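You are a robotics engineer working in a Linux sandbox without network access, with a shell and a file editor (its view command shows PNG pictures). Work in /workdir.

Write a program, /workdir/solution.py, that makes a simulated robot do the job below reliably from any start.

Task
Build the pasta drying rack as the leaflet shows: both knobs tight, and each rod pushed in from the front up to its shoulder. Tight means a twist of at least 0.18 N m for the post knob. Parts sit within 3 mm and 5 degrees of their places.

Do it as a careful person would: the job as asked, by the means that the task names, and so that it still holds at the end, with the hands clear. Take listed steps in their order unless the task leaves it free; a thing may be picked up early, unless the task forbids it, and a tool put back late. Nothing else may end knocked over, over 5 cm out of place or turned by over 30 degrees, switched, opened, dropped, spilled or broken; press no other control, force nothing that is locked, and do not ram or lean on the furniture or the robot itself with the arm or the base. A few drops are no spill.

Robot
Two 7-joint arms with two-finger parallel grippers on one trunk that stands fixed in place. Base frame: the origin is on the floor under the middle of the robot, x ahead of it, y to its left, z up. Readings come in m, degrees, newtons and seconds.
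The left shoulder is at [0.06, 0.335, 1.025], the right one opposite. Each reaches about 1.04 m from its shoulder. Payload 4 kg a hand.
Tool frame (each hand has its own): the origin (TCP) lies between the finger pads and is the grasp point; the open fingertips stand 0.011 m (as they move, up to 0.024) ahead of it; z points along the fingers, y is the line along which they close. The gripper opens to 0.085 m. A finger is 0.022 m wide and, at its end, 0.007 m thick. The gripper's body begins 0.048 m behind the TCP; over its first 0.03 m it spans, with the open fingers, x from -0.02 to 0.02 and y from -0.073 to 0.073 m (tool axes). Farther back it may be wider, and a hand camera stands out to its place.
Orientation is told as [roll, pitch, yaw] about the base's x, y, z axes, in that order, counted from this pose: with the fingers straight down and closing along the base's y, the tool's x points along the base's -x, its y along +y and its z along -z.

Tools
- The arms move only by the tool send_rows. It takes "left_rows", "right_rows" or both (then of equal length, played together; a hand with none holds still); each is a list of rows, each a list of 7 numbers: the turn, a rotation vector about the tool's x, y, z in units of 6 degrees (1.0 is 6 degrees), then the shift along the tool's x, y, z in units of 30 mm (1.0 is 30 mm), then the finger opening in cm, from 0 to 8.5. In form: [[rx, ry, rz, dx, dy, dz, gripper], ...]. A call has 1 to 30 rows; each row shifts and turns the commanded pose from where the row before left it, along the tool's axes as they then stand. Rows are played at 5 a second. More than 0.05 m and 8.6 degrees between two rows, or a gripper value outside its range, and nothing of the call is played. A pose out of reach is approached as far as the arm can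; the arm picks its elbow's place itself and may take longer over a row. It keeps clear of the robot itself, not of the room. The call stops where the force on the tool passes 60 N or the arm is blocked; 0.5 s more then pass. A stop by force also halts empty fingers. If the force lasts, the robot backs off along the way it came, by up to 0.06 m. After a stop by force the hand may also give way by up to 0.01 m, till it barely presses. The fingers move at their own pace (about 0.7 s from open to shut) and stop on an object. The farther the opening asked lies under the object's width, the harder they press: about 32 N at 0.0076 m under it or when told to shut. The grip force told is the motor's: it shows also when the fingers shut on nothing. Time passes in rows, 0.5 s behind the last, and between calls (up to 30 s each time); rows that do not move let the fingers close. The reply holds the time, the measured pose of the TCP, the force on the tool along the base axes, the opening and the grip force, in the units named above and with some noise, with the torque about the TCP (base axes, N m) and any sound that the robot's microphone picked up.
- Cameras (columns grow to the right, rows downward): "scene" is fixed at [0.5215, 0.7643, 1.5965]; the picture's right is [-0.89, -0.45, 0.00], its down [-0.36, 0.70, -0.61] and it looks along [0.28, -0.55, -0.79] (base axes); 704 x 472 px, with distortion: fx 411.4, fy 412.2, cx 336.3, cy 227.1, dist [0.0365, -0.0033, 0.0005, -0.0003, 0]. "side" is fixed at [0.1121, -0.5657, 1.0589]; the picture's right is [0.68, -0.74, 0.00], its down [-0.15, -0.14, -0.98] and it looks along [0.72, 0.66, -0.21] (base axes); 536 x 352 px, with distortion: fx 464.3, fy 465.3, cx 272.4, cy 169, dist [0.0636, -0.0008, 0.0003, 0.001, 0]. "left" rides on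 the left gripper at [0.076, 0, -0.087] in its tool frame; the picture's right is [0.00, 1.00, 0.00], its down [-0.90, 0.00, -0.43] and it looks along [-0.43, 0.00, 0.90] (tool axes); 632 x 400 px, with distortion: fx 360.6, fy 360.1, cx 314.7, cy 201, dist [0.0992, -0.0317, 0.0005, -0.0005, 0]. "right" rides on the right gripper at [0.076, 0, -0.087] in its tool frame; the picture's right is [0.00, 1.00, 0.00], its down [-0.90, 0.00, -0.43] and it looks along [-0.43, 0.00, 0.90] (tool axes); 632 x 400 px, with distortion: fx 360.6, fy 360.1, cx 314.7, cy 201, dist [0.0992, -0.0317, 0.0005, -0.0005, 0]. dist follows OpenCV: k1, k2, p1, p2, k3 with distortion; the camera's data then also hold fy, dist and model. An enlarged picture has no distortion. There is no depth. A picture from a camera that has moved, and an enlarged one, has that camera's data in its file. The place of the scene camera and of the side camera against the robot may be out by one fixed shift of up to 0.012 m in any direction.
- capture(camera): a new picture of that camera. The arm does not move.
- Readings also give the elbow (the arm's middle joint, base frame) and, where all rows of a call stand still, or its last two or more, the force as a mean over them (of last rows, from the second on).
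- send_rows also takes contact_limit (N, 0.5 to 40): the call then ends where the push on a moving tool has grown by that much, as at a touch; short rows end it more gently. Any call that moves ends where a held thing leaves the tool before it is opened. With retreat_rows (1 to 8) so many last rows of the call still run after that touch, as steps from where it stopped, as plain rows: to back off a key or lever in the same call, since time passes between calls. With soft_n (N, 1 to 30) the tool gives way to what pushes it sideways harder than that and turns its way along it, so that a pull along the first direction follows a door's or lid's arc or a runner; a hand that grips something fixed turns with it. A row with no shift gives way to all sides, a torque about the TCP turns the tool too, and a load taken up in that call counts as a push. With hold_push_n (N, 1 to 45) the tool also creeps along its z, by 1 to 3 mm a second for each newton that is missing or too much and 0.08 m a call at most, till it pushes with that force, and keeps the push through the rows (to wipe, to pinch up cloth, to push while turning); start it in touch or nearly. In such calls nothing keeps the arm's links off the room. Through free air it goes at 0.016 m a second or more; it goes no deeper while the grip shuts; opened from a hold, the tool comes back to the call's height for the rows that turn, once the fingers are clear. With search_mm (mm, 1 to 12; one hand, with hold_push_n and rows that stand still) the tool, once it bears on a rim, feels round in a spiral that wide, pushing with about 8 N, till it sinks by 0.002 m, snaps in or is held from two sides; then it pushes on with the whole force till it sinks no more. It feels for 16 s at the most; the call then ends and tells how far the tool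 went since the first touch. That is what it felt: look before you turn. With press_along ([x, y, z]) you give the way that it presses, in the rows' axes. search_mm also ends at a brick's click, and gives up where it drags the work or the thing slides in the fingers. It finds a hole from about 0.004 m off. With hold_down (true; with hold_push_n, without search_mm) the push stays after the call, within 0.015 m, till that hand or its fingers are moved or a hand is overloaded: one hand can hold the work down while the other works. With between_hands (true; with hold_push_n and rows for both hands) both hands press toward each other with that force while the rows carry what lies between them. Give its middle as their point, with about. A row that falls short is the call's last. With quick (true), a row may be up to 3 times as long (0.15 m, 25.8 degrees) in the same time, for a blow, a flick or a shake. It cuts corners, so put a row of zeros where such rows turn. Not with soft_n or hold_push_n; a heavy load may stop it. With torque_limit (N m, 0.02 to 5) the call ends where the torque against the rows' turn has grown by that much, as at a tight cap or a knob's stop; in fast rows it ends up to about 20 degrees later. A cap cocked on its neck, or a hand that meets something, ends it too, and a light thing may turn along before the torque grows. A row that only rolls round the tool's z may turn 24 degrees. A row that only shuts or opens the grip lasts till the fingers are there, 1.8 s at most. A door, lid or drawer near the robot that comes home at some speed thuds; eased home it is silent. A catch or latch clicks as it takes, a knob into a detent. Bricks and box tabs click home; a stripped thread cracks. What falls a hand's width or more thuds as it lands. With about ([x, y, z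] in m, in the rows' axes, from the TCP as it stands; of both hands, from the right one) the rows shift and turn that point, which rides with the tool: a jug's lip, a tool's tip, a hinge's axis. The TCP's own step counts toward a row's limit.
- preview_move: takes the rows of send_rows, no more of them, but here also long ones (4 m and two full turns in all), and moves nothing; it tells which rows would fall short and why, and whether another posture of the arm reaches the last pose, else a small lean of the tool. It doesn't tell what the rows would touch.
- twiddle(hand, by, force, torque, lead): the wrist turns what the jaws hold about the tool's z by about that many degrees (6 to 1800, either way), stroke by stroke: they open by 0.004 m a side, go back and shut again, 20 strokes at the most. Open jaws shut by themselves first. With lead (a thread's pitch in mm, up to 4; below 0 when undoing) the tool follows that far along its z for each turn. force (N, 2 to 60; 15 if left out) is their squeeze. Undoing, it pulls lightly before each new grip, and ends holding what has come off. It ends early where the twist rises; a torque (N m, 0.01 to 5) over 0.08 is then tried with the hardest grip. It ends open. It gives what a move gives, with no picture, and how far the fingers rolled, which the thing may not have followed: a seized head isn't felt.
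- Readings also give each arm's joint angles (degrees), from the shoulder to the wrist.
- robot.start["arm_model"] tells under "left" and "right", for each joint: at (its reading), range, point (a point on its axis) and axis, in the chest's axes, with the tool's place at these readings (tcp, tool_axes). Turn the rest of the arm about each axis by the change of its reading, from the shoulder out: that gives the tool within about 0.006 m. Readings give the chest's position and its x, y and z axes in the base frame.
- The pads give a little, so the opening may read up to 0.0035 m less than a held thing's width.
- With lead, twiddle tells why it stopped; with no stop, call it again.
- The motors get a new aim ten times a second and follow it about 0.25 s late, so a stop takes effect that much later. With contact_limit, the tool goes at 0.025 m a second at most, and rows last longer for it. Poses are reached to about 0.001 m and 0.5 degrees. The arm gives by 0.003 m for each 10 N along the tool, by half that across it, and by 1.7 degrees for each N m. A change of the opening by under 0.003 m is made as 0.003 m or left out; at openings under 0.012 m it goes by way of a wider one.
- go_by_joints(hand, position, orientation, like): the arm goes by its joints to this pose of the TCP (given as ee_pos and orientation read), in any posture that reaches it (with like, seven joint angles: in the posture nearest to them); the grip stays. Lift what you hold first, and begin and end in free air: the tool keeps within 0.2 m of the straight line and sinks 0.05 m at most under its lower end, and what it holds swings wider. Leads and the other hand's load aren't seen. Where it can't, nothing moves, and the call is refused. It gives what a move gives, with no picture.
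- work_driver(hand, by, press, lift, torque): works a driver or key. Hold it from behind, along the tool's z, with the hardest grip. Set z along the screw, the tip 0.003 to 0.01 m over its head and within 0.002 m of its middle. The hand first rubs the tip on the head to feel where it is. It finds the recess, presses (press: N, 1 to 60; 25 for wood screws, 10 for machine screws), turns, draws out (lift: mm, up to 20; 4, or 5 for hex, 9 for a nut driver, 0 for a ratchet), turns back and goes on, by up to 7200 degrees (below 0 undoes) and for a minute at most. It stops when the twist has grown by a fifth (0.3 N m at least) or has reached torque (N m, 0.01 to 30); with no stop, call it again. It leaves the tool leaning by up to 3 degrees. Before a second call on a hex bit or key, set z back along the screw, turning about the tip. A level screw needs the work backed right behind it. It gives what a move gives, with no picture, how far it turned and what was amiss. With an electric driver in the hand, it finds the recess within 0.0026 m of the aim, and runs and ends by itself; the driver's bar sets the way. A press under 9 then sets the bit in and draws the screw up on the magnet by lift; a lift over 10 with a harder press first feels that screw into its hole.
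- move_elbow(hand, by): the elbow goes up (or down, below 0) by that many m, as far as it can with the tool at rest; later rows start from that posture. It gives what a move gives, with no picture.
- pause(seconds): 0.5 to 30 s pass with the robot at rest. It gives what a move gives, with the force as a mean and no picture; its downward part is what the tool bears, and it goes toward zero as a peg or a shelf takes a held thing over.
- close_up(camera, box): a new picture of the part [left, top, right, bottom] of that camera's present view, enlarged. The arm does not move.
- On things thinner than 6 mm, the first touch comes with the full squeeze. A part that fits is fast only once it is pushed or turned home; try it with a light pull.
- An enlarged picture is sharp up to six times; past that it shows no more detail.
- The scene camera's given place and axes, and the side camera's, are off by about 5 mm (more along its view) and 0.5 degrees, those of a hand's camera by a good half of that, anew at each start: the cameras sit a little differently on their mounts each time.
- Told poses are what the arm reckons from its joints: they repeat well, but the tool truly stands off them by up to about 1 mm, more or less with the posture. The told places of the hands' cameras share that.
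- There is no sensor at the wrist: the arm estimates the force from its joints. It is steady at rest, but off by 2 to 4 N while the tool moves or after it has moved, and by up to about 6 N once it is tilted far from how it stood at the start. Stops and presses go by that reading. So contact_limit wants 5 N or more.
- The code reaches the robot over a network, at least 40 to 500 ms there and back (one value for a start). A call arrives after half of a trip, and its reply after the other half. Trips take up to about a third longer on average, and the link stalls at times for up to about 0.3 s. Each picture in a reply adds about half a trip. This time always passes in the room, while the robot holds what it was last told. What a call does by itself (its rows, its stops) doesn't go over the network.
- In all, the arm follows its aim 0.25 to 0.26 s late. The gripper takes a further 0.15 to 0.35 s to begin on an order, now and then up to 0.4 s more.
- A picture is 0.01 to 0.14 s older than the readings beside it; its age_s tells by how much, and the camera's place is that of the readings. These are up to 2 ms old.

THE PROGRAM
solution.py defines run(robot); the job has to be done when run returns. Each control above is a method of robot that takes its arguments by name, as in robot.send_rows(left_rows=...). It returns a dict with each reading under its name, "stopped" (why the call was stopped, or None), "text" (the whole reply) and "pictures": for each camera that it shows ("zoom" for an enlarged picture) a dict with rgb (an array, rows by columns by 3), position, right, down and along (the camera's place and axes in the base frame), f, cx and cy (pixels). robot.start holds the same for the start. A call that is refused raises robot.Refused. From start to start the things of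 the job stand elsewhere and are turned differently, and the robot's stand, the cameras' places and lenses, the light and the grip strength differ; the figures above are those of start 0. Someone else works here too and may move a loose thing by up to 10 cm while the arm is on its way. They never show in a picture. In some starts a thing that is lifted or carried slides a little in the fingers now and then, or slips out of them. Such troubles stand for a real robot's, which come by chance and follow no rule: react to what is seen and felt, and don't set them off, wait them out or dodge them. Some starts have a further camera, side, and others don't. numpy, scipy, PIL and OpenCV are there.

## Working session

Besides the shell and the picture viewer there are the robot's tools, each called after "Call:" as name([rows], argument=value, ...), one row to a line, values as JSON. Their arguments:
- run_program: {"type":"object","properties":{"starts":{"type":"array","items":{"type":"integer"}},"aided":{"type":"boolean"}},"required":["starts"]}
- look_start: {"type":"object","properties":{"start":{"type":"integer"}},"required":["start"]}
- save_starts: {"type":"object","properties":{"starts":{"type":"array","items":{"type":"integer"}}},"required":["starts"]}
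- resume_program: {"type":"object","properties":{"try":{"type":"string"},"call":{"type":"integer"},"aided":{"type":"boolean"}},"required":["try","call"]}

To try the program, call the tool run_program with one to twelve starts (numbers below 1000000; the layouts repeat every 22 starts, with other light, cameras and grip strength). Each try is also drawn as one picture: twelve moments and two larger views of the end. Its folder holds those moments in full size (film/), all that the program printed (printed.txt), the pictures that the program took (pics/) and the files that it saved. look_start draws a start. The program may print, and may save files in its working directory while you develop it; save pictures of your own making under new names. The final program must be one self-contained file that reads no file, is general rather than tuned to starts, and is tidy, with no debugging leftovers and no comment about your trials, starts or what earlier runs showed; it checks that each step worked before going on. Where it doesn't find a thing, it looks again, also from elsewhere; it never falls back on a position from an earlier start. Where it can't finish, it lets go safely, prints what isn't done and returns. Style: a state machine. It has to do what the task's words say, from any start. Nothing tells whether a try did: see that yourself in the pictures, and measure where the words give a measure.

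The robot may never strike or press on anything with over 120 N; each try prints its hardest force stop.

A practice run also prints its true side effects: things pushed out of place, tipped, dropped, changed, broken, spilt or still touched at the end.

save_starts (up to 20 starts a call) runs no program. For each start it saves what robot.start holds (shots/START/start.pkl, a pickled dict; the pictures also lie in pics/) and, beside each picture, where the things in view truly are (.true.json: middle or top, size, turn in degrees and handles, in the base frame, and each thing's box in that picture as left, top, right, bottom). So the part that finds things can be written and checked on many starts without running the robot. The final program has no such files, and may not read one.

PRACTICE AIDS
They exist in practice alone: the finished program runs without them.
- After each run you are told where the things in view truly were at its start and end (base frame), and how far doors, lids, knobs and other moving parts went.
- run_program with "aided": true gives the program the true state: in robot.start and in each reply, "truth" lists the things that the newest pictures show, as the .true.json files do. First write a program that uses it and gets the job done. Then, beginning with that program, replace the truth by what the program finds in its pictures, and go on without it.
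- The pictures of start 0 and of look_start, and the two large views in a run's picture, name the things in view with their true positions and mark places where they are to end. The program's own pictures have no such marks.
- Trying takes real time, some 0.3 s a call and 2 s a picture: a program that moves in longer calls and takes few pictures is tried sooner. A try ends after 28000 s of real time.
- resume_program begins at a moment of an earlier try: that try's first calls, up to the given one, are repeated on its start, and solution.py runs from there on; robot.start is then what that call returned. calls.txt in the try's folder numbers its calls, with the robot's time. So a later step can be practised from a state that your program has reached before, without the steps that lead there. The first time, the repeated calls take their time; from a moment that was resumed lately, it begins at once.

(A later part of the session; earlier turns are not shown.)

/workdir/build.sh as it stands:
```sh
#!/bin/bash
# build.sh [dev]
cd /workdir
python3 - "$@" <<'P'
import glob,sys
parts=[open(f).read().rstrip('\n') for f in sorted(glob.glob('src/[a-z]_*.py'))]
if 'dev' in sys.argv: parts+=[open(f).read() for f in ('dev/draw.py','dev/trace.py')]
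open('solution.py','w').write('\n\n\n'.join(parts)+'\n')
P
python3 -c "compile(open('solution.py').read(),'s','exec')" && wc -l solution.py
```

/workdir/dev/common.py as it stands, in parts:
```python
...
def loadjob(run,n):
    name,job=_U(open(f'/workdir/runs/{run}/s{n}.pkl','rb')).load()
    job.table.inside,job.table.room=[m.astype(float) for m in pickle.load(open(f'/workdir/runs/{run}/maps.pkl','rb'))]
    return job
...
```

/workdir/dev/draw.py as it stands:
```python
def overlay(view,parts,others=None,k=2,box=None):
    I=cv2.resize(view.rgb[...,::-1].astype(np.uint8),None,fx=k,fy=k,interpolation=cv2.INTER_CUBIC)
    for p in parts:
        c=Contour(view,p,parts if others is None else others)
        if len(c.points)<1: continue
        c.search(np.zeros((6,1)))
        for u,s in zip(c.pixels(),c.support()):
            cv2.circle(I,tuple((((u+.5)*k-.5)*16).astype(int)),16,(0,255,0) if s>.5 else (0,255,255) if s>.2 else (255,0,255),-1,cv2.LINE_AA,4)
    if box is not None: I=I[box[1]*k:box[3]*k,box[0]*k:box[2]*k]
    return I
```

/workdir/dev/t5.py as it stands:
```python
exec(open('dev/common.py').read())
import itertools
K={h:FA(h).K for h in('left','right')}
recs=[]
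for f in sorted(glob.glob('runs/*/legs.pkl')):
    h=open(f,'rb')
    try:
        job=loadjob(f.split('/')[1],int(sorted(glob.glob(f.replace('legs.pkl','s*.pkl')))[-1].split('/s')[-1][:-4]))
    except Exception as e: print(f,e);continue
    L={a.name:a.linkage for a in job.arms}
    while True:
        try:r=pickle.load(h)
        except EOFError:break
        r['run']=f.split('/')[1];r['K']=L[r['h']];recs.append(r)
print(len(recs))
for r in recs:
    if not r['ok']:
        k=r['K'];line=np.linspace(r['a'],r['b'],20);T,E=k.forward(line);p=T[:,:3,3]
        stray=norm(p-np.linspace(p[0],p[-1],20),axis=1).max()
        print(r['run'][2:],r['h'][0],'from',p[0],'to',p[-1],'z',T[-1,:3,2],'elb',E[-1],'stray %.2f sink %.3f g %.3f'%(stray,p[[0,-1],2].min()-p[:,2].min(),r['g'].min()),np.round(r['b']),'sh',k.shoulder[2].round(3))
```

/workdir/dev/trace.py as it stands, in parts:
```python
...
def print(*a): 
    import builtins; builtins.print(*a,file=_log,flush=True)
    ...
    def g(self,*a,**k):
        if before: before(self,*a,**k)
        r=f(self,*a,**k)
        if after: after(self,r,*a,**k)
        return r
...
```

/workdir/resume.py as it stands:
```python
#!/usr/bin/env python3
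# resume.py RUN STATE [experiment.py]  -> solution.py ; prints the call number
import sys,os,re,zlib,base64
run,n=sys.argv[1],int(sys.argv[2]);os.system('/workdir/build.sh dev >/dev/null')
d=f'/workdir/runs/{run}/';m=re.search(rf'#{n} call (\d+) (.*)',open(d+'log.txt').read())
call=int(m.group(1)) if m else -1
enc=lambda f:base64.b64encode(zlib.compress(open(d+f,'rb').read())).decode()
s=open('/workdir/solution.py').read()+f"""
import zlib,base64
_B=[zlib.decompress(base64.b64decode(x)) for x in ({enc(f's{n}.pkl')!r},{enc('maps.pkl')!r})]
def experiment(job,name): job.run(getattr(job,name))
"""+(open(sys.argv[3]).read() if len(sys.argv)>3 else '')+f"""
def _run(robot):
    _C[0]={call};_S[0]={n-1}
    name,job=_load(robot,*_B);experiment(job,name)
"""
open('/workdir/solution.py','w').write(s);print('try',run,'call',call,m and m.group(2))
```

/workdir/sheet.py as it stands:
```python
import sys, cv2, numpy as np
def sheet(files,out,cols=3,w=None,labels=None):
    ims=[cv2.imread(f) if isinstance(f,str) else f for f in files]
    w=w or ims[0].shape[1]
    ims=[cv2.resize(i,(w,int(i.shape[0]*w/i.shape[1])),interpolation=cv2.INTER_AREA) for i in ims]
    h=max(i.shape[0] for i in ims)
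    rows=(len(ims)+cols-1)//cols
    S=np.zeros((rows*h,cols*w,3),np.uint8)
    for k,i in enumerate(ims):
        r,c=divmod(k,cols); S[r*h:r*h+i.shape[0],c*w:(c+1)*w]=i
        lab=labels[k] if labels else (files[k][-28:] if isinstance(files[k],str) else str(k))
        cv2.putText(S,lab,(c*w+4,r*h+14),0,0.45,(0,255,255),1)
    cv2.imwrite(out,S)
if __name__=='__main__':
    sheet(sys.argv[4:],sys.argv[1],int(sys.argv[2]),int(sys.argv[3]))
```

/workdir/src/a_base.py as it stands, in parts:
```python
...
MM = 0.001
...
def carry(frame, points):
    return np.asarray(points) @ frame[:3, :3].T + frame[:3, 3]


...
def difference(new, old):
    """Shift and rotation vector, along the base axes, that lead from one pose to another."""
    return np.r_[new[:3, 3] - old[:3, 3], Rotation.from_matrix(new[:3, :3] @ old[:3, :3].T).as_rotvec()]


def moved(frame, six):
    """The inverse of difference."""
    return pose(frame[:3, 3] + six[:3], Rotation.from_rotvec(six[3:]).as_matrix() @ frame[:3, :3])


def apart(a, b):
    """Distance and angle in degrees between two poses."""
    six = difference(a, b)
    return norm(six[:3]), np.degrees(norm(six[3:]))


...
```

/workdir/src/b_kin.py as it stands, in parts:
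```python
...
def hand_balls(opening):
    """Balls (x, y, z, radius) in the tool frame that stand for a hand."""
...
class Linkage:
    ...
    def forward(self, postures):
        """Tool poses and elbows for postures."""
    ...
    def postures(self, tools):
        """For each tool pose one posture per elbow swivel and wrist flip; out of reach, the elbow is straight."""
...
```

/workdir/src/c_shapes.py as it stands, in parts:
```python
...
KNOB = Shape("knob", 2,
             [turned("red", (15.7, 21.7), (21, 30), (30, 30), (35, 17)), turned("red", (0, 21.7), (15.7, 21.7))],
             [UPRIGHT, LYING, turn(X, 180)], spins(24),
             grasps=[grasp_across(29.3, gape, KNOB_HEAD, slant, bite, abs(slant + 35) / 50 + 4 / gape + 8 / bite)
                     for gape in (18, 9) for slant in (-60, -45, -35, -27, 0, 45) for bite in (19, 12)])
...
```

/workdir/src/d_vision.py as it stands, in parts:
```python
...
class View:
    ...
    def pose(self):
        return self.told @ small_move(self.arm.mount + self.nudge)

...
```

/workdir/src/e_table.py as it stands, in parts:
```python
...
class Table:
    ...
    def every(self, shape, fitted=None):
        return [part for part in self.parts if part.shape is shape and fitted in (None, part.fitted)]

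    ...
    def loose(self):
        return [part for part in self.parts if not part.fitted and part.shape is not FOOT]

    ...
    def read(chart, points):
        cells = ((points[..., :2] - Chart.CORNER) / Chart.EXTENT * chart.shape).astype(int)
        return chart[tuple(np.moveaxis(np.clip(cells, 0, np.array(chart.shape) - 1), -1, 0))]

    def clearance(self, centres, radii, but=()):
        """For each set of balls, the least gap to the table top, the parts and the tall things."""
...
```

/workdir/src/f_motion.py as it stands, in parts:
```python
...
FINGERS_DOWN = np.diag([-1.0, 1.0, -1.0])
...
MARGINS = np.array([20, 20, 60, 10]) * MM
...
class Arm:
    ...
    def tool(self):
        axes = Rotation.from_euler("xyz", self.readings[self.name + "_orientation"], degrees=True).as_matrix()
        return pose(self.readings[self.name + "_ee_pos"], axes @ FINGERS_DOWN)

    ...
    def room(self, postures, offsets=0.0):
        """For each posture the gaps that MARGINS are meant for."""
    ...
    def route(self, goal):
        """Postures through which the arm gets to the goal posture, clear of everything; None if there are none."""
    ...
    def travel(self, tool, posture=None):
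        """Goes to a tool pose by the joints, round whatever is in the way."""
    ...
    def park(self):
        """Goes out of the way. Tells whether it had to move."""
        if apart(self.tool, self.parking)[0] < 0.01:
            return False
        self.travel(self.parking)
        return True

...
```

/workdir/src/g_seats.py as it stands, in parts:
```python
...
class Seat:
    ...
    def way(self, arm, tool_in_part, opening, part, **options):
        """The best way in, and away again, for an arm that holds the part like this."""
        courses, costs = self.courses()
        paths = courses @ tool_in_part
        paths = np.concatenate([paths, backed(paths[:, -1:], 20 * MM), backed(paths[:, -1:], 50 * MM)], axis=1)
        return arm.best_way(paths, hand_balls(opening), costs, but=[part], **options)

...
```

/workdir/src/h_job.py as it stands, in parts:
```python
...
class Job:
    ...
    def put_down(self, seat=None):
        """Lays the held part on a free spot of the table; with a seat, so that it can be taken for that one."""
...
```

```bash
cd /workdir && cat >> dev/t5.py <<'E'
print('----')
ok=[r for r in recs if r['ok']]
print(ok[0]['K'].limits)
print('j6 big',sorted(round(abs(r['b'][5])) for r in ok)[-60:])
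print('j6 small',sorted(round(r['b'][5]) for r in ok if abs(r['b'][5])<20))
P=np.array([r['K'].forward(r['b'])[0] for r in ok])
i=np.argsort(-P[:,2,2])[:12];print('tool z up',P[i,2,2],P[i,:3,3])
far=P[P[:,0,3]>0.78];print(far[np.argsort(-far[:,2,3])[:12],:3,3])
E
python3 dev/t5.py | sed -n '/----/,$p'
```

```text
----
[[-175. -126. -175.    2. -175. -117. -175.]
 [ 175.  126.  175.  145.  175.  117.  175.]]
j6 big [89, 89, 89, 89, 89, 89, 89, 90, 90, 90, 90, 90, 90, 90, 90, 90, 90, 90, 90, 90, 90, 90, 91, 91, 91, 91, 91, 91, 91, 91, 91, 91, 91, 91, 91, 91, 91, 91, 91, 92, 92, 92, 92, 92, 92, 92, 92, 93, 93, 93, 93, 93, 94, 94, 94, 94, 95, 95, 95, 100]
j6 small [-20, -17, -14, -13, -13, -13, -13, -12, -12, -11, -11, -11, -10, -10, -10, -10, -10, -10, -10, -9, -8, -8, -7, -6, -5, -5, -4, -4, -4, -4, -3, -3, -3, -2, -1, -1, -1, 0, 0, 1, 2, 2, 3, 3, 4, 5, 5, 5, 5, 7, 7, 7, 7, 8, 9, 9, 11, 12, 12, 13, 13, 14, 14, 15, 16, 16, 16, 16, 17, 18, 18, 19, 20]
tool z up [0.61 0.34 0.33 0.27 0.27 0.27 0.27 0.27 0.27 0.19 0.18 0.14] [[ 0.66  0.11  1.33]
 [ 0.52 -0.15  1.2 ]
 [ 0.53 -0.14  1.19]
 [ 0.53  0.12  1.03]
 [ 0.58 -0.01  0.97]
 [ 0.62  0.12  0.97]
 [ 0.49 -0.01  1.13]
 [ 0.58 -0.01  1.12]
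 [ 0.68  0.12  1.26]
 [ 0.52 -0.12  1.07]
 [ 0.55  0.1   1.06]
 [ 0.53 -0.11  1.14]]
[[ 0.81  0.15  1.25]
 [ 0.87  0.15  1.17]
 [ 0.79 -0.09  1.15]
 [ 0.79  0.52  1.15]
 [ 0.8   0.34  1.13]
 [ 0.84  0.49  1.11]
 [ 0.88  0.06  1.1 ]
 [ 0.79  0.24  1.1 ]
 [ 0.78 -0.07  1.09]
 [ 0.79 -0.06  1.07]
 [ 0.79 -0.21  1.06]
 [ 0.79 -0.07  1.04]]
```

```bash
cd /workdir && ls runs/027_start6/film shots/6 shots/6/pics; for s in 0 2 6 8 20 14; do ls shots/$s/pics/*side.png 2>/dev/null; done; python3 sheet.py v/a.png 3 500 $(for s in $(seq 0 21); do ls shots/$s/pics/*side.png 2>/dev/null; done | head -9)
```

```text
runs/027_start6/film:
00_0s.png
01_68s.png
02_113s.png
03_199s.png
04_321s.png
05_447s.png
06_683s.png
07_887s.png
08_1093s.png
09_1352s.png
10_1583s.png
11_1896s.png

shots/6:
pics
start.pkl

shots/6/pics:
000_left.json
000_left.png
000_left.true.json
000_right.json
000_right.png
000_right.true.json
000_scene.json
000_scene.png
000_scene.true.json
000_side.json
000_side.png
000_side.true.json
shots/0/pics/000_side.png
shots/2/pics/000_side.png
shots/6/pics/000_side.png
shots/8/pics/000_side.png
shots/20/pics/000_side.png
shots/14/pics/000_side.png
```

View /workdir/v/a.png

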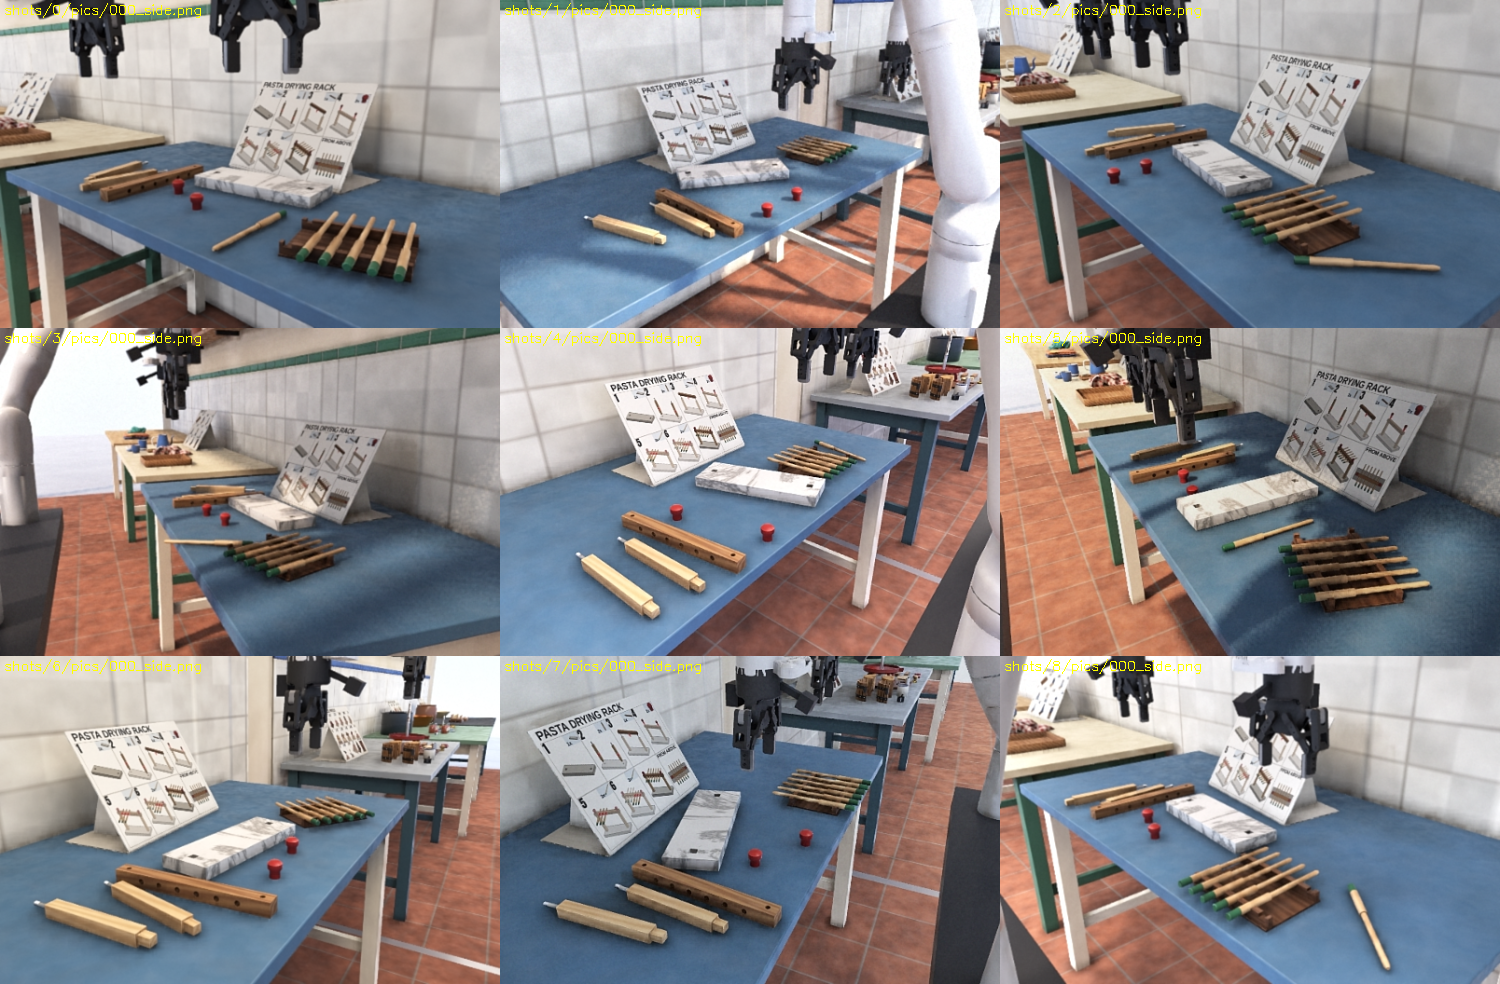

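```bash
cd /workdir && cat > dev/exp.py <<'E'
def experiment(job,name):
    arm=job.arms[1];robot=arm.robot;q0=arm.posture
    def go(q,like=True,shift=(0,0,0),tag=''):
        T=pose(shift)@arm.linkage.forward(np.array(q,float))[0]
        e=Rotation.from_matrix(T[:3,:3]@FINGERS_DOWN).as_euler('xyz',degrees=True)
        k=dict(like=[float(x) for x in q]) if like else {}
        try:
            r=robot.go_by_joints(hand='right',position=T[:3,3].tolist(),orientation=e.tolist(),**k)
            if tag: print(tag,'ok',np.round(q),np.round(r['right_joint angles']),T[:3,3]*1000,e.round())
            return True
        except robot.Refused as x:
            print(tag,'REFUSED',np.round(q),T[:3,3]*1000,e.round(),str(x)[:90]);return False
    b=np.array([-26,30,-45,76,-96,-16,22.])
    for tag,a in [('same',(b,)),('nolike',(b,False)),('back5',(b,True,(-.05,0,0))),('back10',(b,True,(-.1,0,0))),('down5',(b,True,(0,0,-.05))),('down12',(b,True,(0,0,-.12))),('up',(b,True,(0,0,.1))),('half',((b+q0)/2,)),('3q',((3*b+q0)/4,))]:
        if go(*a,tag=tag): go(q0)
    arm.aim=arm.tool
    job.put_down()
    arm.travel(arm.linkage.forward(q0)[0],q0)
    if go(b,tag='empty'): go(q0)
E
./resume.py 027_start8 29 dev/exp.py
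```

```text
try 027_start8 call 222 == bring right knob
```

Call:
resume_program(try="027_start8", call=222)

```text
start 8: the program ran to its end; ended at 515 s after 22 calls; force stops 0; side effects: none; picture: runs/028_start8/film.png
truly, at the start (base frame, m): pasta rack foot middle [0.67, -0.011, 0.755], turned -95.0 degrees; rack post middle [0.622, 0.309, 0.752], turned -84.0 degrees; rack post middle [0.559, 0.384, 0.752], turned -93.0 degrees; cross beam middle [0.612, 0.251, 0.754], turned 0.0 degrees; drying rod middle [0.524, -0.234, 0.764], turned -90.0 degrees; drying rod middle [0.525, -0.27, 0.764], turned -90.0 degrees; drying rod middle [0.525, -0.306, 0.764], turned -90.0 degrees; drying rod middle [0.525, -0.342, 0.764], turned -90.0 degrees; drying rod middle [0.525, -0.378, 0.764], turned -90.0 degrees; drying rod middle [0.594, -0.526, 0.747], turned 140.0 degrees; post knob middle [0.549, 0.13, 0.757], turned -117.0 degrees; post knob middle [0.51, 0.029, 0.757], turned 5.0 degrees; rod rest middle [0.52, -0.323, 0.752], turned -90.0 degrees; leaflet middle [0.921, 0.059, 0.873], turned -99.0 degrees
truly, at the end (base frame, m): pasta rack foot middle [0.67, -0.011, 0.755], turned -95.0 degrees; rack post middle [0.658, -0.151, 0.873], turned 175.0 degrees; rack post middle [0.682, 0.129, 0.873], turned 174.0 degrees; cross beam middle [0.669, -0.011, 0.974], turned -95.0 degrees; drying rod middle [0.524, -0.234, 0.764], turned -90.0 degrees; drying rod middle [0.525, -0.27, 0.764], turned -90.0 degrees; drying rod middle [0.525, -0.306, 0.764], turned -90.0 degrees; drying rod middle [0.525, -0.342, 0.764], turned -90.0 degrees; drying rod middle [0.525, -0.378, 0.764], turned -90.0 degrees; drying rod middle [0.594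, -0.526, 0.747], turned 140.0 degrees; post knob middle [0.549, 0.13, 0.757], turned -117.0 degrees; post knob middle [0.536, -0.169, 0.754], turned -135.0 degrees; leaflet middle [0.921, 0.059, 0.873], turned -99.0 degrees; rod rest middle [0.52, -0.323, 0.752], turned -90.0 degrees
```

```bash
cd /workdir && cat runs/028_start8/log.txt | cut -c1-220
```

```text
same REFUSED [-26.  30. -45.  76. -96. -16.  22.] [ 847.3 -315.6 1269.3] [-75.  -2.  93.] it found no way there; nothing moved
nolike ok [-26.  30. -45.  76. -96. -16.  22.] [ -0.  25.   0.  76. -44.   5. -48.] [ 847.3 -315.6 1269.3] [-75.  -2.  93.]
back5 REFUSED [-26.  30. -45.  76. -96. -16.  22.] [ 797.3 -315.6 1269.3] [-75.  -2.  93.] it found no way there; nothing moved
back10 REFUSED [-26.  30. -45.  76. -96. -16.  22.] [ 747.3 -315.6 1269.3] [-75.  -2.  93.] it found no way there; nothing moved
down5 ok [-26.  30. -45.  76. -96. -16.  22.] [-22.  31. -35.  81. -63. -11. -14.] [ 847.3 -315.6 1219.3] [-75.  -2.  93.]
down12 ok [-26.  30. -45.  76. -96. -16.  22.] [-33.  44. -58.  88. -44. -28. -17.] [ 847.3 -315.6 1149.3] [-75.  -2.  93.]
up REFUSED [-26.  30. -45.  76. -96. -16.  22.] [ 847.3 -315.6 1369.3] [-75.  -2.  93.] it found no way there; nothing moved
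half ok [-17.  22. -23.  88. -69.  16.   1.] [-17.  23. -23.  87. -69.  16.   2.] [ 771.7 -221.7 1205.8] [-69.   7. 117.]
3q REFUSED [-21.  26. -34.  82. -82.   0.  11.] [ 823.8 -261.5 1256.1] [-76.   4. 104.] it found no way there; nothing moved
    begin right cost 0.04 idx 9 [ -0.  51. -13.  72. -12.  73. -49.] [ 552.5 -172.9  843.6]
empty ok [-26.  30. -45.  76. -96. -16.  22.] [-25.  31. -44.  75. -96. -15.  23.] [ 847.3 -315.6 1269.3] [-75.  -2.  93.]
```

```bash
cd /workdir && sed -i '/^print(len(recs))/,$d' dev/t5.py && cat >> dev/t5.py <<'E'
def feat(k,a,b):
    line=np.linspace(a,b,30);T,E=k.forward(line);up=T[0,2,:3];t=np.degrees(np.arccos(np.clip(T[:,2,:3]@up,-1,1)))
    dev=max(apart(T[i],moved(T[0],i/29*difference(T[-1],T[0])))[1] for i in range(30))
    return np.array([t.max(),t[-1],t.max()-t[-1],dev,apart(T[0],T[-1])[1]])
L=[r for r in recs if r['ga']<0.035 and r['run'][:3]=='027']
for r in L:
    f=feat(r['K'],r['a'],r['b'])
    if not r['ok'] or f[2]>3 or f[3]>8 : print(r['run'],r['ok'],round(r['ga'],4),f.round(),np.round(r['a']),np.round(r['b']))
E
python3 dev/t5.py | head -50
```

```text
runs/028_start8/legs.pkl list index out of range
027_start2 True 0.0239 [41. 41.  0.  9. 42.] [ -1.  34. -18.  90.   4.  20.  -2.] [ 25.  50. -13. 111. -29. -65.  19.]
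027_start2 True 0.0239 [46. 46.  0.  8. 47.] [-15.  34.  -1.  61.  -4.  52.  21.] [-15.  49. -13. 117.  14. -61.   6.]
027_start6 False 0.0292 [ 70.  70.   0.  16. 134.] [-19.  24. -24.  99. -24.  61. 100.] [-15.  36. -51.  81. -65. -16.  15.]
027_start6 False 0.0292 [ 71.  71.   0.  16. 134.] [-19.  24. -24.  99. -24.  61. 100.] [-15.  36. -51.  80. -65. -16.  15.]
027_start6 False 0.0292 [ 71.  71.   0.  16. 134.] [-19.  24. -24.  99. -24.  61. 100.] [-15.  36. -51.  80. -65. -16.  15.]
027_start6 True 0.0296 [3. 0. 3. 4. 0.] [ -9.  13. -36.  94.  46.  44. -57.] [-21.  37. -67.  87.  78.  59. -73.]
027_start6 True 0.0269 [58. 58.  0. 12. 64.] [-20.  10.   3.  84.  -7.  72.  24.] [-18.  21.   2.  93.  45.  -1.   8.]
027_start6 True 0.0269 [14. 14.  0. 14. 82.] [-21.  21.  -0.  93.  36.  -0.  18.] [-17.  31.   0. 102.  97. -73.  -8.]
027_start6 True 0.0272 [75. 75.  0. 15. 88.] [-20.  10.   3.  85.  -6.  71.  24.] [-23.  67. -33.  56. -57.  78.  69.]
027_start8 True 0.0299 [29. 29.  0.  8. 99.] [-19.  10.   3.  85.  -7.  71.  24.] [  3.  52. -24.  40. -25.  81.  80.]
027_start8 False 0.0289 [40. 40.  0.  4. 47.] [-23.  19. -17.  81. -43.  37.  23.] [-25.  26. -37.  78. -77.   2.  22.]
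027_start8 False 0.0289 [54. 54.  0. 10. 70.] [-23.  19. -17.  81. -42.  37.  23.] [-26.  30. -45.  76. -96. -16.  22.]
027_start8 False 0.0289 [54. 54.  0. 10. 70.] [-23.  19. -17.  81. -42.  37.  23.] [-26.  30. -45.  76. -96. -16.  22.]
```

```bash
cd /workdir && cat > dev/t6.py <<'E'
exec(open('dev/common.py').read())
job=loadjob('027_start8',29);a=job.arms[1];q0=a.posture;print(q0)
def f(a,p,q):
    T,E=a.linkage.forward(np.linspace(p,q,9));K=T@a.grip
    print(np.degrees(np.arccos(K[:,2,2])).round(),np.degrees(np.arccos(-T[:,2,2])).round(),T[:,2,3])
for t,q in (('R',[-26,30,-45,76,-96,-16,22]),('R',[-21,26,-34,82,-82,0,11]),('ok',[0,25,0,76,-44,5,-48]),('ok',[-22,31,-35,81,-63,-11,-14]),('ok',[-33,44,-58,88,-44,-28,-17]),('ok',[-17,23,-23,87,-69,16,2])):
    print(t,end=' ');f(a,q0,q)
f(a,[-23,19,-17,81,-43,37,23],[-25,26,-37,78,-77,2,22])
job=loadjob('027_start6',42);f(job.arms[0],[-19,24,-24,99,-24,61,100],[-15,36,-51,81,-65,-16,15])
E
python3 dev/t6.py
```

```text
[-23.1  18.8 -17.3  80.6 -42.5  36.9  23.2]
R [81. 86. 90. 92. 93. 91. 88. 83. 76.] [59. 66. 72. 76. 79. 81. 81. 79. 75.] [1.22 1.24 1.27 1.29 1.3  1.3  1.3  1.29 1.27]
R [81. 84. 86. 87. 88. 87. 86. 83. 80.] [59. 63. 67. 71. 73. 75. 77. 77. 76.] [1.22 1.23 1.24 1.25 1.26 1.27 1.27 1.26 1.26]
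ok [81. 81. 81. 80. 79. 79. 78. 77. 76.] [59. 61. 62. 64. 66. 68. 71. 73. 75.] [1.22 1.22 1.22 1.23 1.24 1.24 1.25 1.26 1.27]
ok [81. 83. 84. 85. 85. 84. 82. 79. 76.] [59. 63. 66. 69. 71. 73. 75. 75. 76.] [1.22 1.22 1.23 1.23 1.24 1.24 1.23 1.23 1.22]
ok [81. 82. 83. 83. 83. 82. 81. 79. 77.] [59. 62. 64. 67. 69. 71. 73. 75. 76.] [1.22 1.2  1.19 1.18 1.17 1.16 1.16 1.15 1.14]
ok [81. 82. 82. 82. 81. 80. 79. 77. 75.] [59. 61. 63. 65. 66. 67. 68. 69. 69.] [1.22 1.22 1.22 1.22 1.22 1.22 1.22 1.21 1.21]
[80. 84. 87. 89. 91. 92. 92. 92. 90.] [59. 63. 67. 71. 74. 77. 79. 80. 81.] [1.21 1.23 1.25 1.26 1.28 1.29 1.3  1.3  1.31]
[57. 62. 70. 77. 84. 89. 90. 89. 84.] [30. 36. 43. 51. 59. 65. 71. 74. 76.] [0.98 1.   1.03 1.07 1.1  1.14 1.17 1.2  1.21]
```

```bash
cd /workdir && python3 - <<'E'
s=open('dev/exp.py').read()
s=s[:s.index("    b=np.array")]+'''    job.put_down()
    arm.park();q0=arm.posture
    for b in ([-37,72,-32,71,-59,88,82.],[-19,86,-39,47,-63,86,124.]):
        b=np.array(b)
        if b[0]>-20: b[0]=-38
        for tag,a in [('same',(b,)),('nolike',(b,False)),('up4',(b,True,(0,0,.04))),('up10',(b,True,(0,0,.1))),('right5',(b,True,(0,-.05,0))),('j6',(b-[0,0,0,0,0,8,0],)),('j7',(b-[0,0,0,0,0,0,50],)),('3q',((3*b+q0)/4,))]:
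            if go(*a,tag=tag):
                if tag!='same': go(b,tag='   then')
                go(q0) or go((q0+b)/2) and go(q0)
                if tag=='same': break
'''
open('dev/exp.py','w').write(s)
E
./resume.py 027_start8 29 dev/exp.py
```

```text
try 027_start8 call 222 == bring right knob
```

Call:
resume_program(try="027_start8", call=222)

```text
start 8: the program ran to its end; ended at 504 s after 28 calls; force stops 0; side effects: none; picture: runs/029_start8/film.png
truly, at the start (base frame, m): pasta rack foot middle [0.67, -0.011, 0.755], turned -95.0 degrees; rack post middle [0.622, 0.309, 0.752], turned -84.0 degrees; rack post middle [0.559, 0.384, 0.752], turned -93.0 degrees; cross beam middle [0.612, 0.251, 0.754], turned 0.0 degrees; drying rod middle [0.524, -0.234, 0.764], turned -90.0 degrees; drying rod middle [0.525, -0.27, 0.764], turned -90.0 degrees; drying rod middle [0.525, -0.306, 0.764], turned -90.0 degrees; drying rod middle [0.525, -0.342, 0.764], turned -90.0 degrees; drying rod middle [0.525, -0.378, 0.764], turned -90.0 degrees; drying rod middle [0.594, -0.526, 0.747], turned 140.0 degrees; post knob middle [0.549, 0.13, 0.757], turned -117.0 degrees; post knob middle [0.51, 0.029, 0.757], turned 5.0 degrees; rod rest middle [0.52, -0.323, 0.752], turned -90.0 degrees; leaflet middle [0.921, 0.059, 0.873], turned -99.0 degrees
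truly, at the end (base frame, m): pasta rack foot middle [0.67, -0.011, 0.755], turned -95.0 degrees; rack post middle [0.658, -0.151, 0.873], turned 175.0 degrees; rack post middle [0.682, 0.129, 0.873], turned 174.0 degrees; cross beam middle [0.669, -0.011, 0.974], turned -95.0 degrees; drying rod middle [0.524, -0.234, 0.764], turned -90.0 degrees; drying rod middle [0.525, -0.27, 0.764], turned -90.0 degrees; drying rod middle [0.525, -0.306, 0.764], turned -90.0 degrees; drying rod middle [0.525, -0.342, 0.764], turned -90.0 degrees; drying rod middle [0.525, -0.378, 0.764], turned -90.0 degrees; drying rod middle [0.594, -0.526, 0.747], turned 140.0 degrees; post knob middle [0.549, 0.13, 0.757], turned -117.0 degrees; post knob middle [0.565, -0.191, 0.757], turned -139.0 degrees; leaflet middle [0.921, 0.059, 0.873], turned -99.0 degrees; rod rest middle [0.52, -0.323, 0.752], turned -90.0 degrees
```

```bash
cd /workdir && cat runs/029_start8/log.txt | cut -c1-170
```

```text
    begin right cost 0.04 idx 9 [ -0.  51. -13.  72. -12.  73. -49.] [ 552.5 -172.9  843.6]
same REFUSED [-37.  72. -32.  71. -59.  88.  82.] [ 638.6 -249.1  984.8] [-99.  39. 170.] it found no way there; nothing moved
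nolike REFUSED [-37.  72. -32.  71. -59.  88.  82.] [ 638.6 -249.1  984.8] [-99.  39. 170.] it found no way there; nothing moved
up4 REFUSED [-37.  72. -32.  71. -59.  88.  82.] [ 638.6 -249.1 1024.8] [-99.  39. 170.] it found no way there; nothing moved
up10 REFUSED [-37.  72. -32.  71. -59.  88.  82.] [ 638.6 -249.1 1084.8] [-99.  39. 170.] it found no way there; nothing moved
right5 REFUSED [-37.  72. -32.  71. -59.  88.  82.] [ 638.6 -299.1  984.8] [-99.  39. 170.] it found no way there; nothing moved
j6 ok [-37.  72. -32.  71. -59.  80.  82.] [-37.  74. -33.  69. -58.  80.  81.] [ 670.4 -250.7  955.7] [-92.  39. 169.]
   then ok [-37.  72. -32.  71. -59.  88.  82.] [-37.  73. -32.  69. -58.  88.  81.] [ 638.6 -249.1  984.8] [-99.  39. 170.]
j7 REFUSED [-37.  72. -32.  71. -59.  88.  32.] [ 638.6 -249.1  984.8] [-97. -10. 177.] it found no way there; nothing moved
3q ok [-33.  57. -24.  74. -46.  84.  67.] [-33.  58. -23.  72. -46.  85.  67.] [ 599.4 -255.2  968.9] [ -68.   29. -166.]
   then REFUSED [-37.  72. -32.  71. -59.  88.  82.] [ 638.6 -249.1  984.8] [-99.  39. 170.] it found no way there; nothing moved
same REFUSED [-38.  86. -39.  47. -63.  86. 124.] [ 761.8 -337.4  971. ] [180.  75.  70.] it found no way there; nothing moved
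nolike REFUSED [-38.  86. -39.  47. -63.  86. 124.] [ 761.8 -337.4  971. ] [180.  75.  70.] it found no way there; nothing moved
up4 REFUSED [-38.  86. -39.  47. -63.  86. 124.] [ 761.8 -337.4 1011. ] [180.  75.  70.] it found no way there; nothing moved
up10 REFUSED [-38.  86. -39.  47. -63.  86. 124.] [ 761.8 -337.4 1071. ] [180.  75.  70.] it found no way there; nothing moved
right5 REFUSED [-38.  86. -39.  47. -63.  86. 124.] [ 761.8 -387.4  971. ] [180.  75.  70.] it found no way there; nothing moved
j6 REFUSED [-38.  86. -39.  47. -63.  78. 124.] [ 796.5 -346.3  947.1] [-172.   79.   71.] it found no way there; nothing moved
j7 REFUSED [-38.  86. -39.  47. -63.  86.  74.] [ 761.8 -337.4  971. ] [-109.   38.  148.] it found no way there; nothing moved
3q ok [-34.  67. -29.  56. -49.  82.  99.] [-34.  68. -28.  54. -49.  84.  99.] [ 708.5 -287.2  974.6] [ -51.   68. -152.]
   then REFUSED [-38.  86. -39.  47. -63.  86. 124.] [ 761.8 -337.4  971. ] [180.  75.  70.] it found no way there; nothing moved
```

```bash
cd /workdir && sed -i '/^def feat/,$d' dev/t5.py && cat >> dev/t5.py <<'E'
out=[]
for r in recs:
    k=r['K'];T,E=k.forward(np.linspace(r['a'],r['b'],30));t=np.degrees(np.arccos(-T[:,2,2]));W=T[:,2,3]-k.lengths[2]*T[:,2,2]
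    lo=T[[0,-1],2,3].min()
    if t.max()>90 and r['g'].min()>0: out.append((round(lo-W.min(),3),r['ok'],t[[0,-1]].round(),round(t.max()),round(r['g'].min(),3),round(r['b'][5]),round(r['b'][6])))
print(k.lengths)
for o in sorted(out,key=lambda o:-o[0])[:36]: print(*o)
E
python3 dev/t5.py | tail -37
```

```text
[0.42 0.31 0.31]
0.083 False [ 93. 106.] 107 0.034 -92 42
0.083 True [105. 106.] 106 0.13 -91 12
0.083 True [105. 105.] 105 0.37 -85 -7
0.083 False [ 65. 106.] 106 0.048 -85 20
0.083 False [ 15. 106.] 106 0.543 86 124
0.083 True [105. 106.] 106 0.111 -89 24
0.082 True [105. 105.] 105 0.067 -53 -4
0.06 False [ 93. 107.] 107 0.036 -92 63
0.04 False [93. 97.] 101 0.028 -90 88
0.039 True [97. 97.] 98 0.074 -86 70
0.037 True [97. 98.] 99 0.078 -87 50
0.037 True [94. 97.] 97 0.073 -92 27
0.037 True [ 94. 106.] 106 0.088 -93 48
0.037 True [97. 97.] 97 0.224 -87 75
0.036 True [101.  97.] 101 0.062 -90 88
0.036 True [98. 97.] 98 0.032 -90 88
0.036 True [ 97. 106.] 106 0.021 -87 10
0.036 True [101.  97.] 101 0.04 -88 86
0.036 True [97. 97.] 98 0.061 -86 48
0.036 True [98. 97.] 99 0.033 -88 86
0.036 True [98. 97.] 99 0.03 -88 85
0.036 False [93. 97.] 98 0.054 -88 85
0.036 True [96. 97.] 97 0.052 -89 -43
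0.036 True [128.  97.] 129 0.116 -90 -85
0.036 True [97. 97.] 97 0.211 -85 -62
0.036 True [97. 96.] 98 0.186 -86 -25
0.036 True [97. 97.] 98 0.077 -92 57
0.036 False [80. 97.] 97 0.064 -93 58
0.036 False [81. 97.] 98 0.092 -90 -106
0.036 True [92. 97.] 97 0.063 -89 68
0.036 False [15. 97.] 97 0.583 88 82
0.036 True [97. 97.] 97 0.094 -89 70
0.036 True [97. 65.] 97 0.192 -11 41
0.035 True [96. 97.] 98 0.059 -86 48
0.035 True [96. 94.] 97 0.084 -89 17
0.035 True [97. 97.] 97 0.214 -82 -73
```

```bash
cd /workdir
sed -n '/#14 call/,/#16 call/p' runs/027_start6/log.txt | cut -c1-200; sed -n '/#17 call/,/#20 call/p' runs/027_start2/log.txt | cut -c1-200
cat > dev/t6.py <<'E'
exec(open('dev/common.py').read())
job=loadjob('027_start6',15);a=job.arm;s=job.seat
w=s.way(a,inv(a.grip),job.grasp.opening,a.load,haste=0.2)
print(a.posture,w.postures[0],a.room([a.posture,w.postures[0]])*1000,a.other.tool[:3,3])
for m in (60,35,20):
    MARGINS[2]=m*MM;r=a.route(w.postures[0]);print(m,r and np.round(r))
print(a.room(np.linspace(a.posture,w.postures[0],8)).T*1000)
E
python3 dev/t6.py
```

```text
[300s cpu 45] #14 call 127 == pick beam
    begin right cost 1.55 idx 0 [ 63.  77.  -0.  25.  44.  61. -76.] [596.3 321.7 842.4]
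    fit13 beam 0.94/2.9
    take right cost 3.32 at [ 12.9   0.  -67.9] z [-7.1  0.   7.1] open 46
    gap 0.0299 36.9
    load14 0.91 [-0.7  0.5  0.7] [ 0. -0.  0.]
[338s cpu 46] #15 call 143 == bring beam
    begin right cost 0.51 idx 0 [  6.  52. -24.  40. -23.  72.  70.] [ 706.7   24.5 1069.1]
beam: the right arm finds no free way
[338s cpu 46] #16 call 143 == recover beam
[289s cpu 39] #17 call 130 == pick beam
    begin left cost 0.06 idx 0 [-14.  61. -11.  43.  10.  76.   4.] [721.5 453.9 841.2]
    fit16 beam 0.82/0.3
    take left cost 0.06 at [11.9  0.  -0. ] z [-10.   0.   0.] open 46
    gap 0.0301 24.8
    load17 0.83 [-0.1 -1.   2. ] [-0.   0.1  0.1]
[303s cpu 40] #18 call 139 == bring beam
[303s cpu 40] #19 call 139 == regrasp beam
    begin left cost 2.75 idx 113 [ 11.  36. -16.  81.  10.  64.  31.] [549.2 149.4 918.2]
    begin right cost 0.47 idx 2 [ 71.  63.  -0. 121. -41. -93.  88.] [447.1 154.1 904.3]
beam: the right arm finds no free way
[321s cpu 42] #20 call 145 == recover beam
[ 64.8  75.1   6.1  30.3  39.6  56.7 -78. ] [  5.5   51.95 -23.68  39.77 -23.16  71.86  69.81] [[ 55.64 261.   131.49 207.03]
 [ 41.81 568.48 285.2  260.99]] [0.5  0.48 1.11]
60 None
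35 None
20 None
[[ 55.64   7.91 -14.   -12.98   5.4    4.34  -6.39  41.81]
 [261.   339.27 407.8  465.2  510.44 542.83 562.13 568.48]
 [131.49 126.   171.74 245.89 317.59 355.69 330.38 285.2 ]
 [207.03 239.99 254.88 260.99 263.92 267.09 263.92 260.99]]
```

```bash
cd /workdir && sed -i '/^out=\[\]/,$d' dev/t5.py && cat >> dev/t5.py <<'E'
out=[]
for r in recs:
    k=r['K'];T,E=k.forward(np.array(r['b']));W=T[:3,3]-k.lengths[2]*T[:3,2];t=np.degrees(np.arccos(-k.forward(np.array([r['a'],r['b']]))[0][:,2,2]))
    if (E[1]*k.side<0.08 or W[0]<0.22) and r['g'].min()>0: out.append((round(E[1]*k.side,2),r['ok'],E,W,t.round(),round(r['g'].min(),3)))
for o in sorted(out,key=lambda o:o[0])[:30]: print(*o)
E
python3 dev/t5.py | tail -30
```

```text
-0.06 False [ 0.17 -0.06  1.11] [ 0.28 -0.25  0.88] [ 93. 106.] 0.034
-0.05 True [0.19 0.05 1.14] [ 0.24 -0.07  0.86] [80. 85.] 0.068
-0.03 False [ 0.19 -0.03  1.19] [ 0.25 -0.22  0.95] [93. 97.] 0.028
-0.03 True [ 0.19 -0.03  1.19] [ 0.25 -0.22  0.95] [101.  97.] 0.062
-0.03 True [ 0.19 -0.03  1.19] [ 0.25 -0.22  0.95] [98. 97.] 0.032
-0.03 True [0.19 0.03 1.19] [0.33 0.26 1.03] [38. 59.] 0.18
-0.03 True [0.24 0.03 1.12] [0.38 0.31 1.06] [46. 45.] 0.085
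-0.03 True [0.21 0.03 1.16] [0.19 0.12 0.86] [80. 80.] 0.26
-0.02 True [0.21 0.02 1.2 ] [0.28 0.2  0.95] [101.  97.] 0.04
-0.02 True [0.21 0.02 1.2 ] [0.28 0.19 0.95] [98. 97.] 0.033
-0.02 True [0.21 0.02 1.2 ] [0.28 0.19 0.95] [98. 97.] 0.03
-0.02 False [0.21 0.02 1.2 ] [0.28 0.19 0.95] [93. 97.] 0.054
-0.01 True [ 0.27 -0.01  1.13] [ 0.35 -0.23  0.92] [65. 73.] 0.272
-0.01 True [ 0.25 -0.01  1.17] [ 0.34 -0.28  1.03] [65. 59.] 0.178
-0.01 True [ 0.17 -0.01  1.24] [ 0.25 -0.27  1.09] [59. 59.] 0.182
-0.01 True [ 0.16 -0.01  1.25] [ 0.19 -0.12  0.96] [97. 97.] 0.094
0.0 False [0.19 0.   1.25] [ 0.28 -0.13  0.98] [ 93. 107.] 0.036
0.0 True [0.2  0.   1.24] [ 0.25 -0.11  0.95] [97. 97.] 0.074
0.0 True [ 0.22 -0.    1.23] [ 0.24 -0.07  0.92] [85. 85.] 0.284
-0.0 True [0.25 0.   1.19] [0.34 0.26 1.03] [80. 59.] 0.177
-0.0 True [0.25 0.   1.2 ] [0.38 0.25 1.06] [38. 45.] 0.159
-0.0 True [0.1  0.   1.27] [0.18 0.12 0.99] [93. 94.] 0.097
0.01 True [ 0.14 -0.01  1.28] [0.17 0.09 0.99] [93. 94.] 0.194
0.01 True [ 0.2  -0.01  1.25] [0.25 0.26 1.09] [59. 59.] 0.179
0.02 True [0.15 0.02 1.29] [ 0.19 -0.11  1.01] [97. 97.] 0.224
0.03 True [0.18 0.03 1.3 ] [ 0.22 -0.08  1.01] [ 93. 101.] 0.06
0.03 True [0.18 0.03 1.29] [ 0.22 -0.08  1.  ] [97. 98.] 0.078
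0.03 True [0.21 0.03 1.27] [ 0.23 -0.02  0.96] [97. 97.] 0.077
0.04 True [ 0.2  -0.04  1.3 ] [0.25 0.05 1.  ] [94. 98.] 0.038
0.04 True [ 0.2  -0.04  1.3 ] [0.24 0.05 1.  ] [96. 97.] 0.059
```

View /workdir/runs/027_start6/film/08_1093s.png

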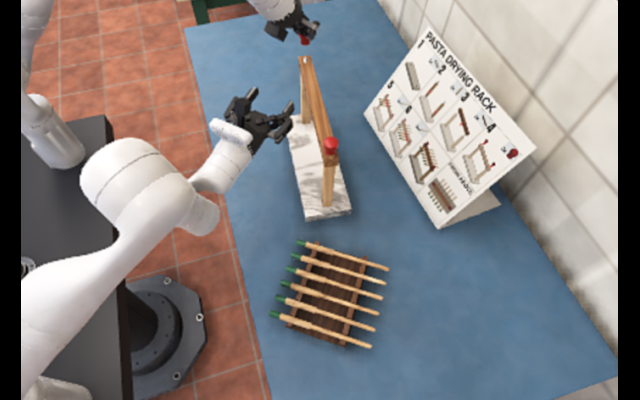

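```bash
cd /workdir && sed -i '/^out=\[\]/,$d' dev/t5.py && cat >> dev/t5.py <<'E'
out=[]
for r in recs:
    k=r['K'];t=np.degrees(np.arccos(-k.forward(np.array([r['a'],r['b']]))[0][:,2,2]));g=r['g']
    if -0.04<g.min()<0.06 and g.min()<g[0]-0.003: out.append((round(g.min(),3),r['ok'],(g[[0,-1]]*1000).round(),t.round()))
for o in sorted(out,key=lambda o:o[0])[:16]: print(*o)
E
python3 dev/t5.py | tail -16
```

```text
-0.038 False [345. -38.] [15. 41.]
-0.005 True [207.  -5.] [53. 75.]
-0.003 True [123.  -3.] [81. 35.]
0.021 True [ 70. 159.] [ 97. 106.]
0.023 True [182.  62.] [54. 93.]
0.025 True [42. 25.] [85. 85.]
0.028 False [77. 63.] [93. 97.]
0.028 True [62. 34.] [80. 80.]
0.03 True [121.  45.] [ 73. 110.]
0.03 True [46. 92.] [109.  94.]
0.03 True [37. 63.] [98. 97.]
0.031 True [97. 31.] [59. 59.]
0.032 True [55. 63.] [98. 97.]
0.033 True [41. 65.] [98. 97.]
0.034 False [131.  83.] [ 93. 106.]
0.034 True [77. 56.] [94. 98.]
```

```bash
cd /workdir && cat > dev/t6.py <<'E'
exec(open('dev/common.py').read())
for n in (2,14,16,29,45):
    job=loadjob('027_start8',n);print(n,[(p.shape.name[:5],*(p.middle*1000).round().astype(int).tolist()) for p in job.table.loose()])
E
python3 dev/t6.py; sed -n '/#14 call/,/#22 call/p' runs/027_start8/log.txt | cut -c1-250
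```

```text
2 [('rod r', 520, -323, 751), ('beam', 613, 252, 754), ('post', 622, 310, 752), ('post', 559, 385, 752), ('knob', 550, 130, 757), ('knob', 510, 30, 757), ('rod', 594, -526, 747), ('rod', 525, -306, 764), ('rod', 525, -270, 764), ('rod', 525, -378, 764), ('rod', 524, -234, 764), ('rod', 525, -342, 764)]
14 [('rod r', 520, -323, 751), ('beam', 612, 251, 754), ('knob', 549, 129, 758), ('knob', 510, 30, 757), ('rod', 594, -526, 747), ('rod', 525, -306, 764), ('rod', 525, -270, 764), ('rod', 525, -378, 764), ('rod', 524, -234, 764), ('rod', 525, -342, 764)]
16 [('rod r', 520, -323, 753), ('knob', 550, 130, 758), ('knob', 510, 30, 758), ('rod', 594, -526, 747), ('rod', 525, -306, 764), ('rod', 525, -270, 764), ('rod', 525, -378, 764), ('rod', 525, -234, 764), ('rod', 525, -342, 764), ('beam', 644, 296, 754)]
29 [('rod r', 520, -323, 753), ('knob', 550, 130, 758), ('knob', 738, -281, 1189), ('rod', 594, -526, 747), ('rod', 525, -306, 764), ('rod', 525, -270, 764), ('rod', 525, -378, 764), ('rod', 525, -234, 764), ('rod', 525, -342, 764)]
45 [('rod r', 520, -323, 753), ('rod', 594, -526, 747), ('rod', 525, -305, 764), ('rod', 525, -269, 764), ('rod', 525, -378, 764), ('rod', 525, -233, 764), ('rod', 525, -342, 764), ('knob', 527, -201, 758)]
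[251s cpu 36] #14 call 109 == pick beam
    begin right cost 0.37 idx 0 [ 62.  66.  -0.  50.  52.  52. -90.] [599.2 251.1 842. ]
    fit13 beam 0.00/0.1
beam: the beam is no longer where it was
[267s cpu 37] #15 call 113 == recover beam
    fit14 rod rest 0.71/0.8 | beam 0.13/9.0 | knob 0.89/0.9 | knob 0.82/0.6 | rod 0.94/0.4 | rod 0.94/0.4 | rod 0.94/0.3 | rod 0.92/0.6 | rod 0.93/0.3 | rod 0.92/0.4
    adopted []
    adopted [('beam', array([643.8, 295.6, 755.9]))]
    fit15 rod rest 0.69/0.4 | knob 0.89/0.2 | knob 0.83/0.5 | rod 0.94/0.1 | rod 0.94/0.2 | rod 0.94/0.2 | rod 0.92/0.3 | rod 0.93/0.2 | rod 0.92/0.2 | beam 0.93/0.3
[319s cpu 45] #16 call 143 == pick beam
    begin left cost 0.30 idx 0 [  8.  37.  -0. 124. -15. -27.   8.] [630.8 294.4 842. ]
    fit16 beam 0.96/1.3
    take left cost 0.96 at [ 12.9   0.  -12.9] z [-7.1  0.   7.1] open 46
    gap 0.0299 25.3
    load17 0.90 [-0.1  0.1 -0.1] [ 0.2  0.3 -0.2]
[339s cpu 45] #17 call 152 == bring beam
    begin left cost 0.46 idx 1 [  3.  52. -24.  40. -25.  81.  80.] [ 671.     1.6 1067.6]
[355s cpu 45] #18 call 156 == line_up beam
    load18 0.95 [1.3 0.2 1.1] [-0.1 -0.2 -0.1]
    fit19 beam 0.96 [ 0.2 -0.  -0.2] [ 0.1  0.  -0.1] | post 0.94 [ 0.2 -0.3  0.1] [-0.   0.2  0.3] | post 0.90 [0.3 0.3 0. ] [-0.  0. -0.]
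[379s cpu 47] #19 call 169 == insert beam
    fit20 beam 0.90 [-0.1  0.4  0.1] [ 0.1 -0.   0.1] | post 0.83 [0.1 0.1 0. ] [-0.   0.   0.1] | post 0.00 [0. 0. 0.] [0. 0. 0.]
beam: the beam is not seen going in
[388s cpu 47] #20 call 177 == recover beam
[388s cpu 47] #21 call 177 == bring beam
    begin left cost 0.35 idx 1 [  3.  52. -24.  41. -26.  81.  81.] [ 671.5    3.4 1067.6]
[389s cpu 47] #22 call 178 == line_up beam
```

```bash
cd /workdir && cat > dev/t6.py <<'E'
exec(open('dev/common.py').read())
job=loadjob('027_start8',45);k=job.table.every(KNOB,False)[0];print(k.pose)
for g in KNOB.grasps:
    t=k.pose@KNOB.symmetries[0]@g.tool;b=hand_balls(g.opening);print(t[2,2].round(2),((carry(t,b[:,:3])[:,2]-b[:,3]).min()-job.table.height).round(4),round(job.table.clearance(carry(t,b[:,:3]),b[:,3],[p for p in job.table.parts if p is not k]),4),end=' | ')
E
python3 dev/t6.py
```

```text
[[ 1.   -0.    0.01  0.53]
 [-0.   -1.    0.04 -0.2 ]
 [ 0.01 -0.04 -1.    0.78]
 [ 0.    0.    0.    1.  ]]
0.86 -0.3171 -0.3171 | 0.86 -0.3292 -0.3292 | 0.7 -0.2689 -0.2689 | 0.7 -0.2759 -0.2759 | 0.57 -0.2266 -0.2266 | 0.57 -0.2314 -0.2314 | 0.45 -0.1884 -0.1884 | 0.45 -0.1919 -0.1919 | -0.01 -0.0937 -0.0937 | -0.01 -0.0937 -0.0937 | -0.71 -0.0092 -0.0092 | -0.71 -0.0021 -0.0021 | 0.86 -0.3171 -0.3171 | 0.86 -0.3292 -0.3292 | 0.7 -0.2689 -0.2689 | 0.7 -0.2759 -0.2759 | 0.57 -0.2266 -0.2266 | 0.57 -0.2314 -0.2314 | 0.45 -0.1884 -0.1884 | 0.45 -0.1919 -0.1919 | -0.01 -0.0937 -0.0937 | -0.01 -0.0937 -0.0937 | -0.71 -0.01 -0.01 | -0.71 -0.003 -0.003 | 
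```

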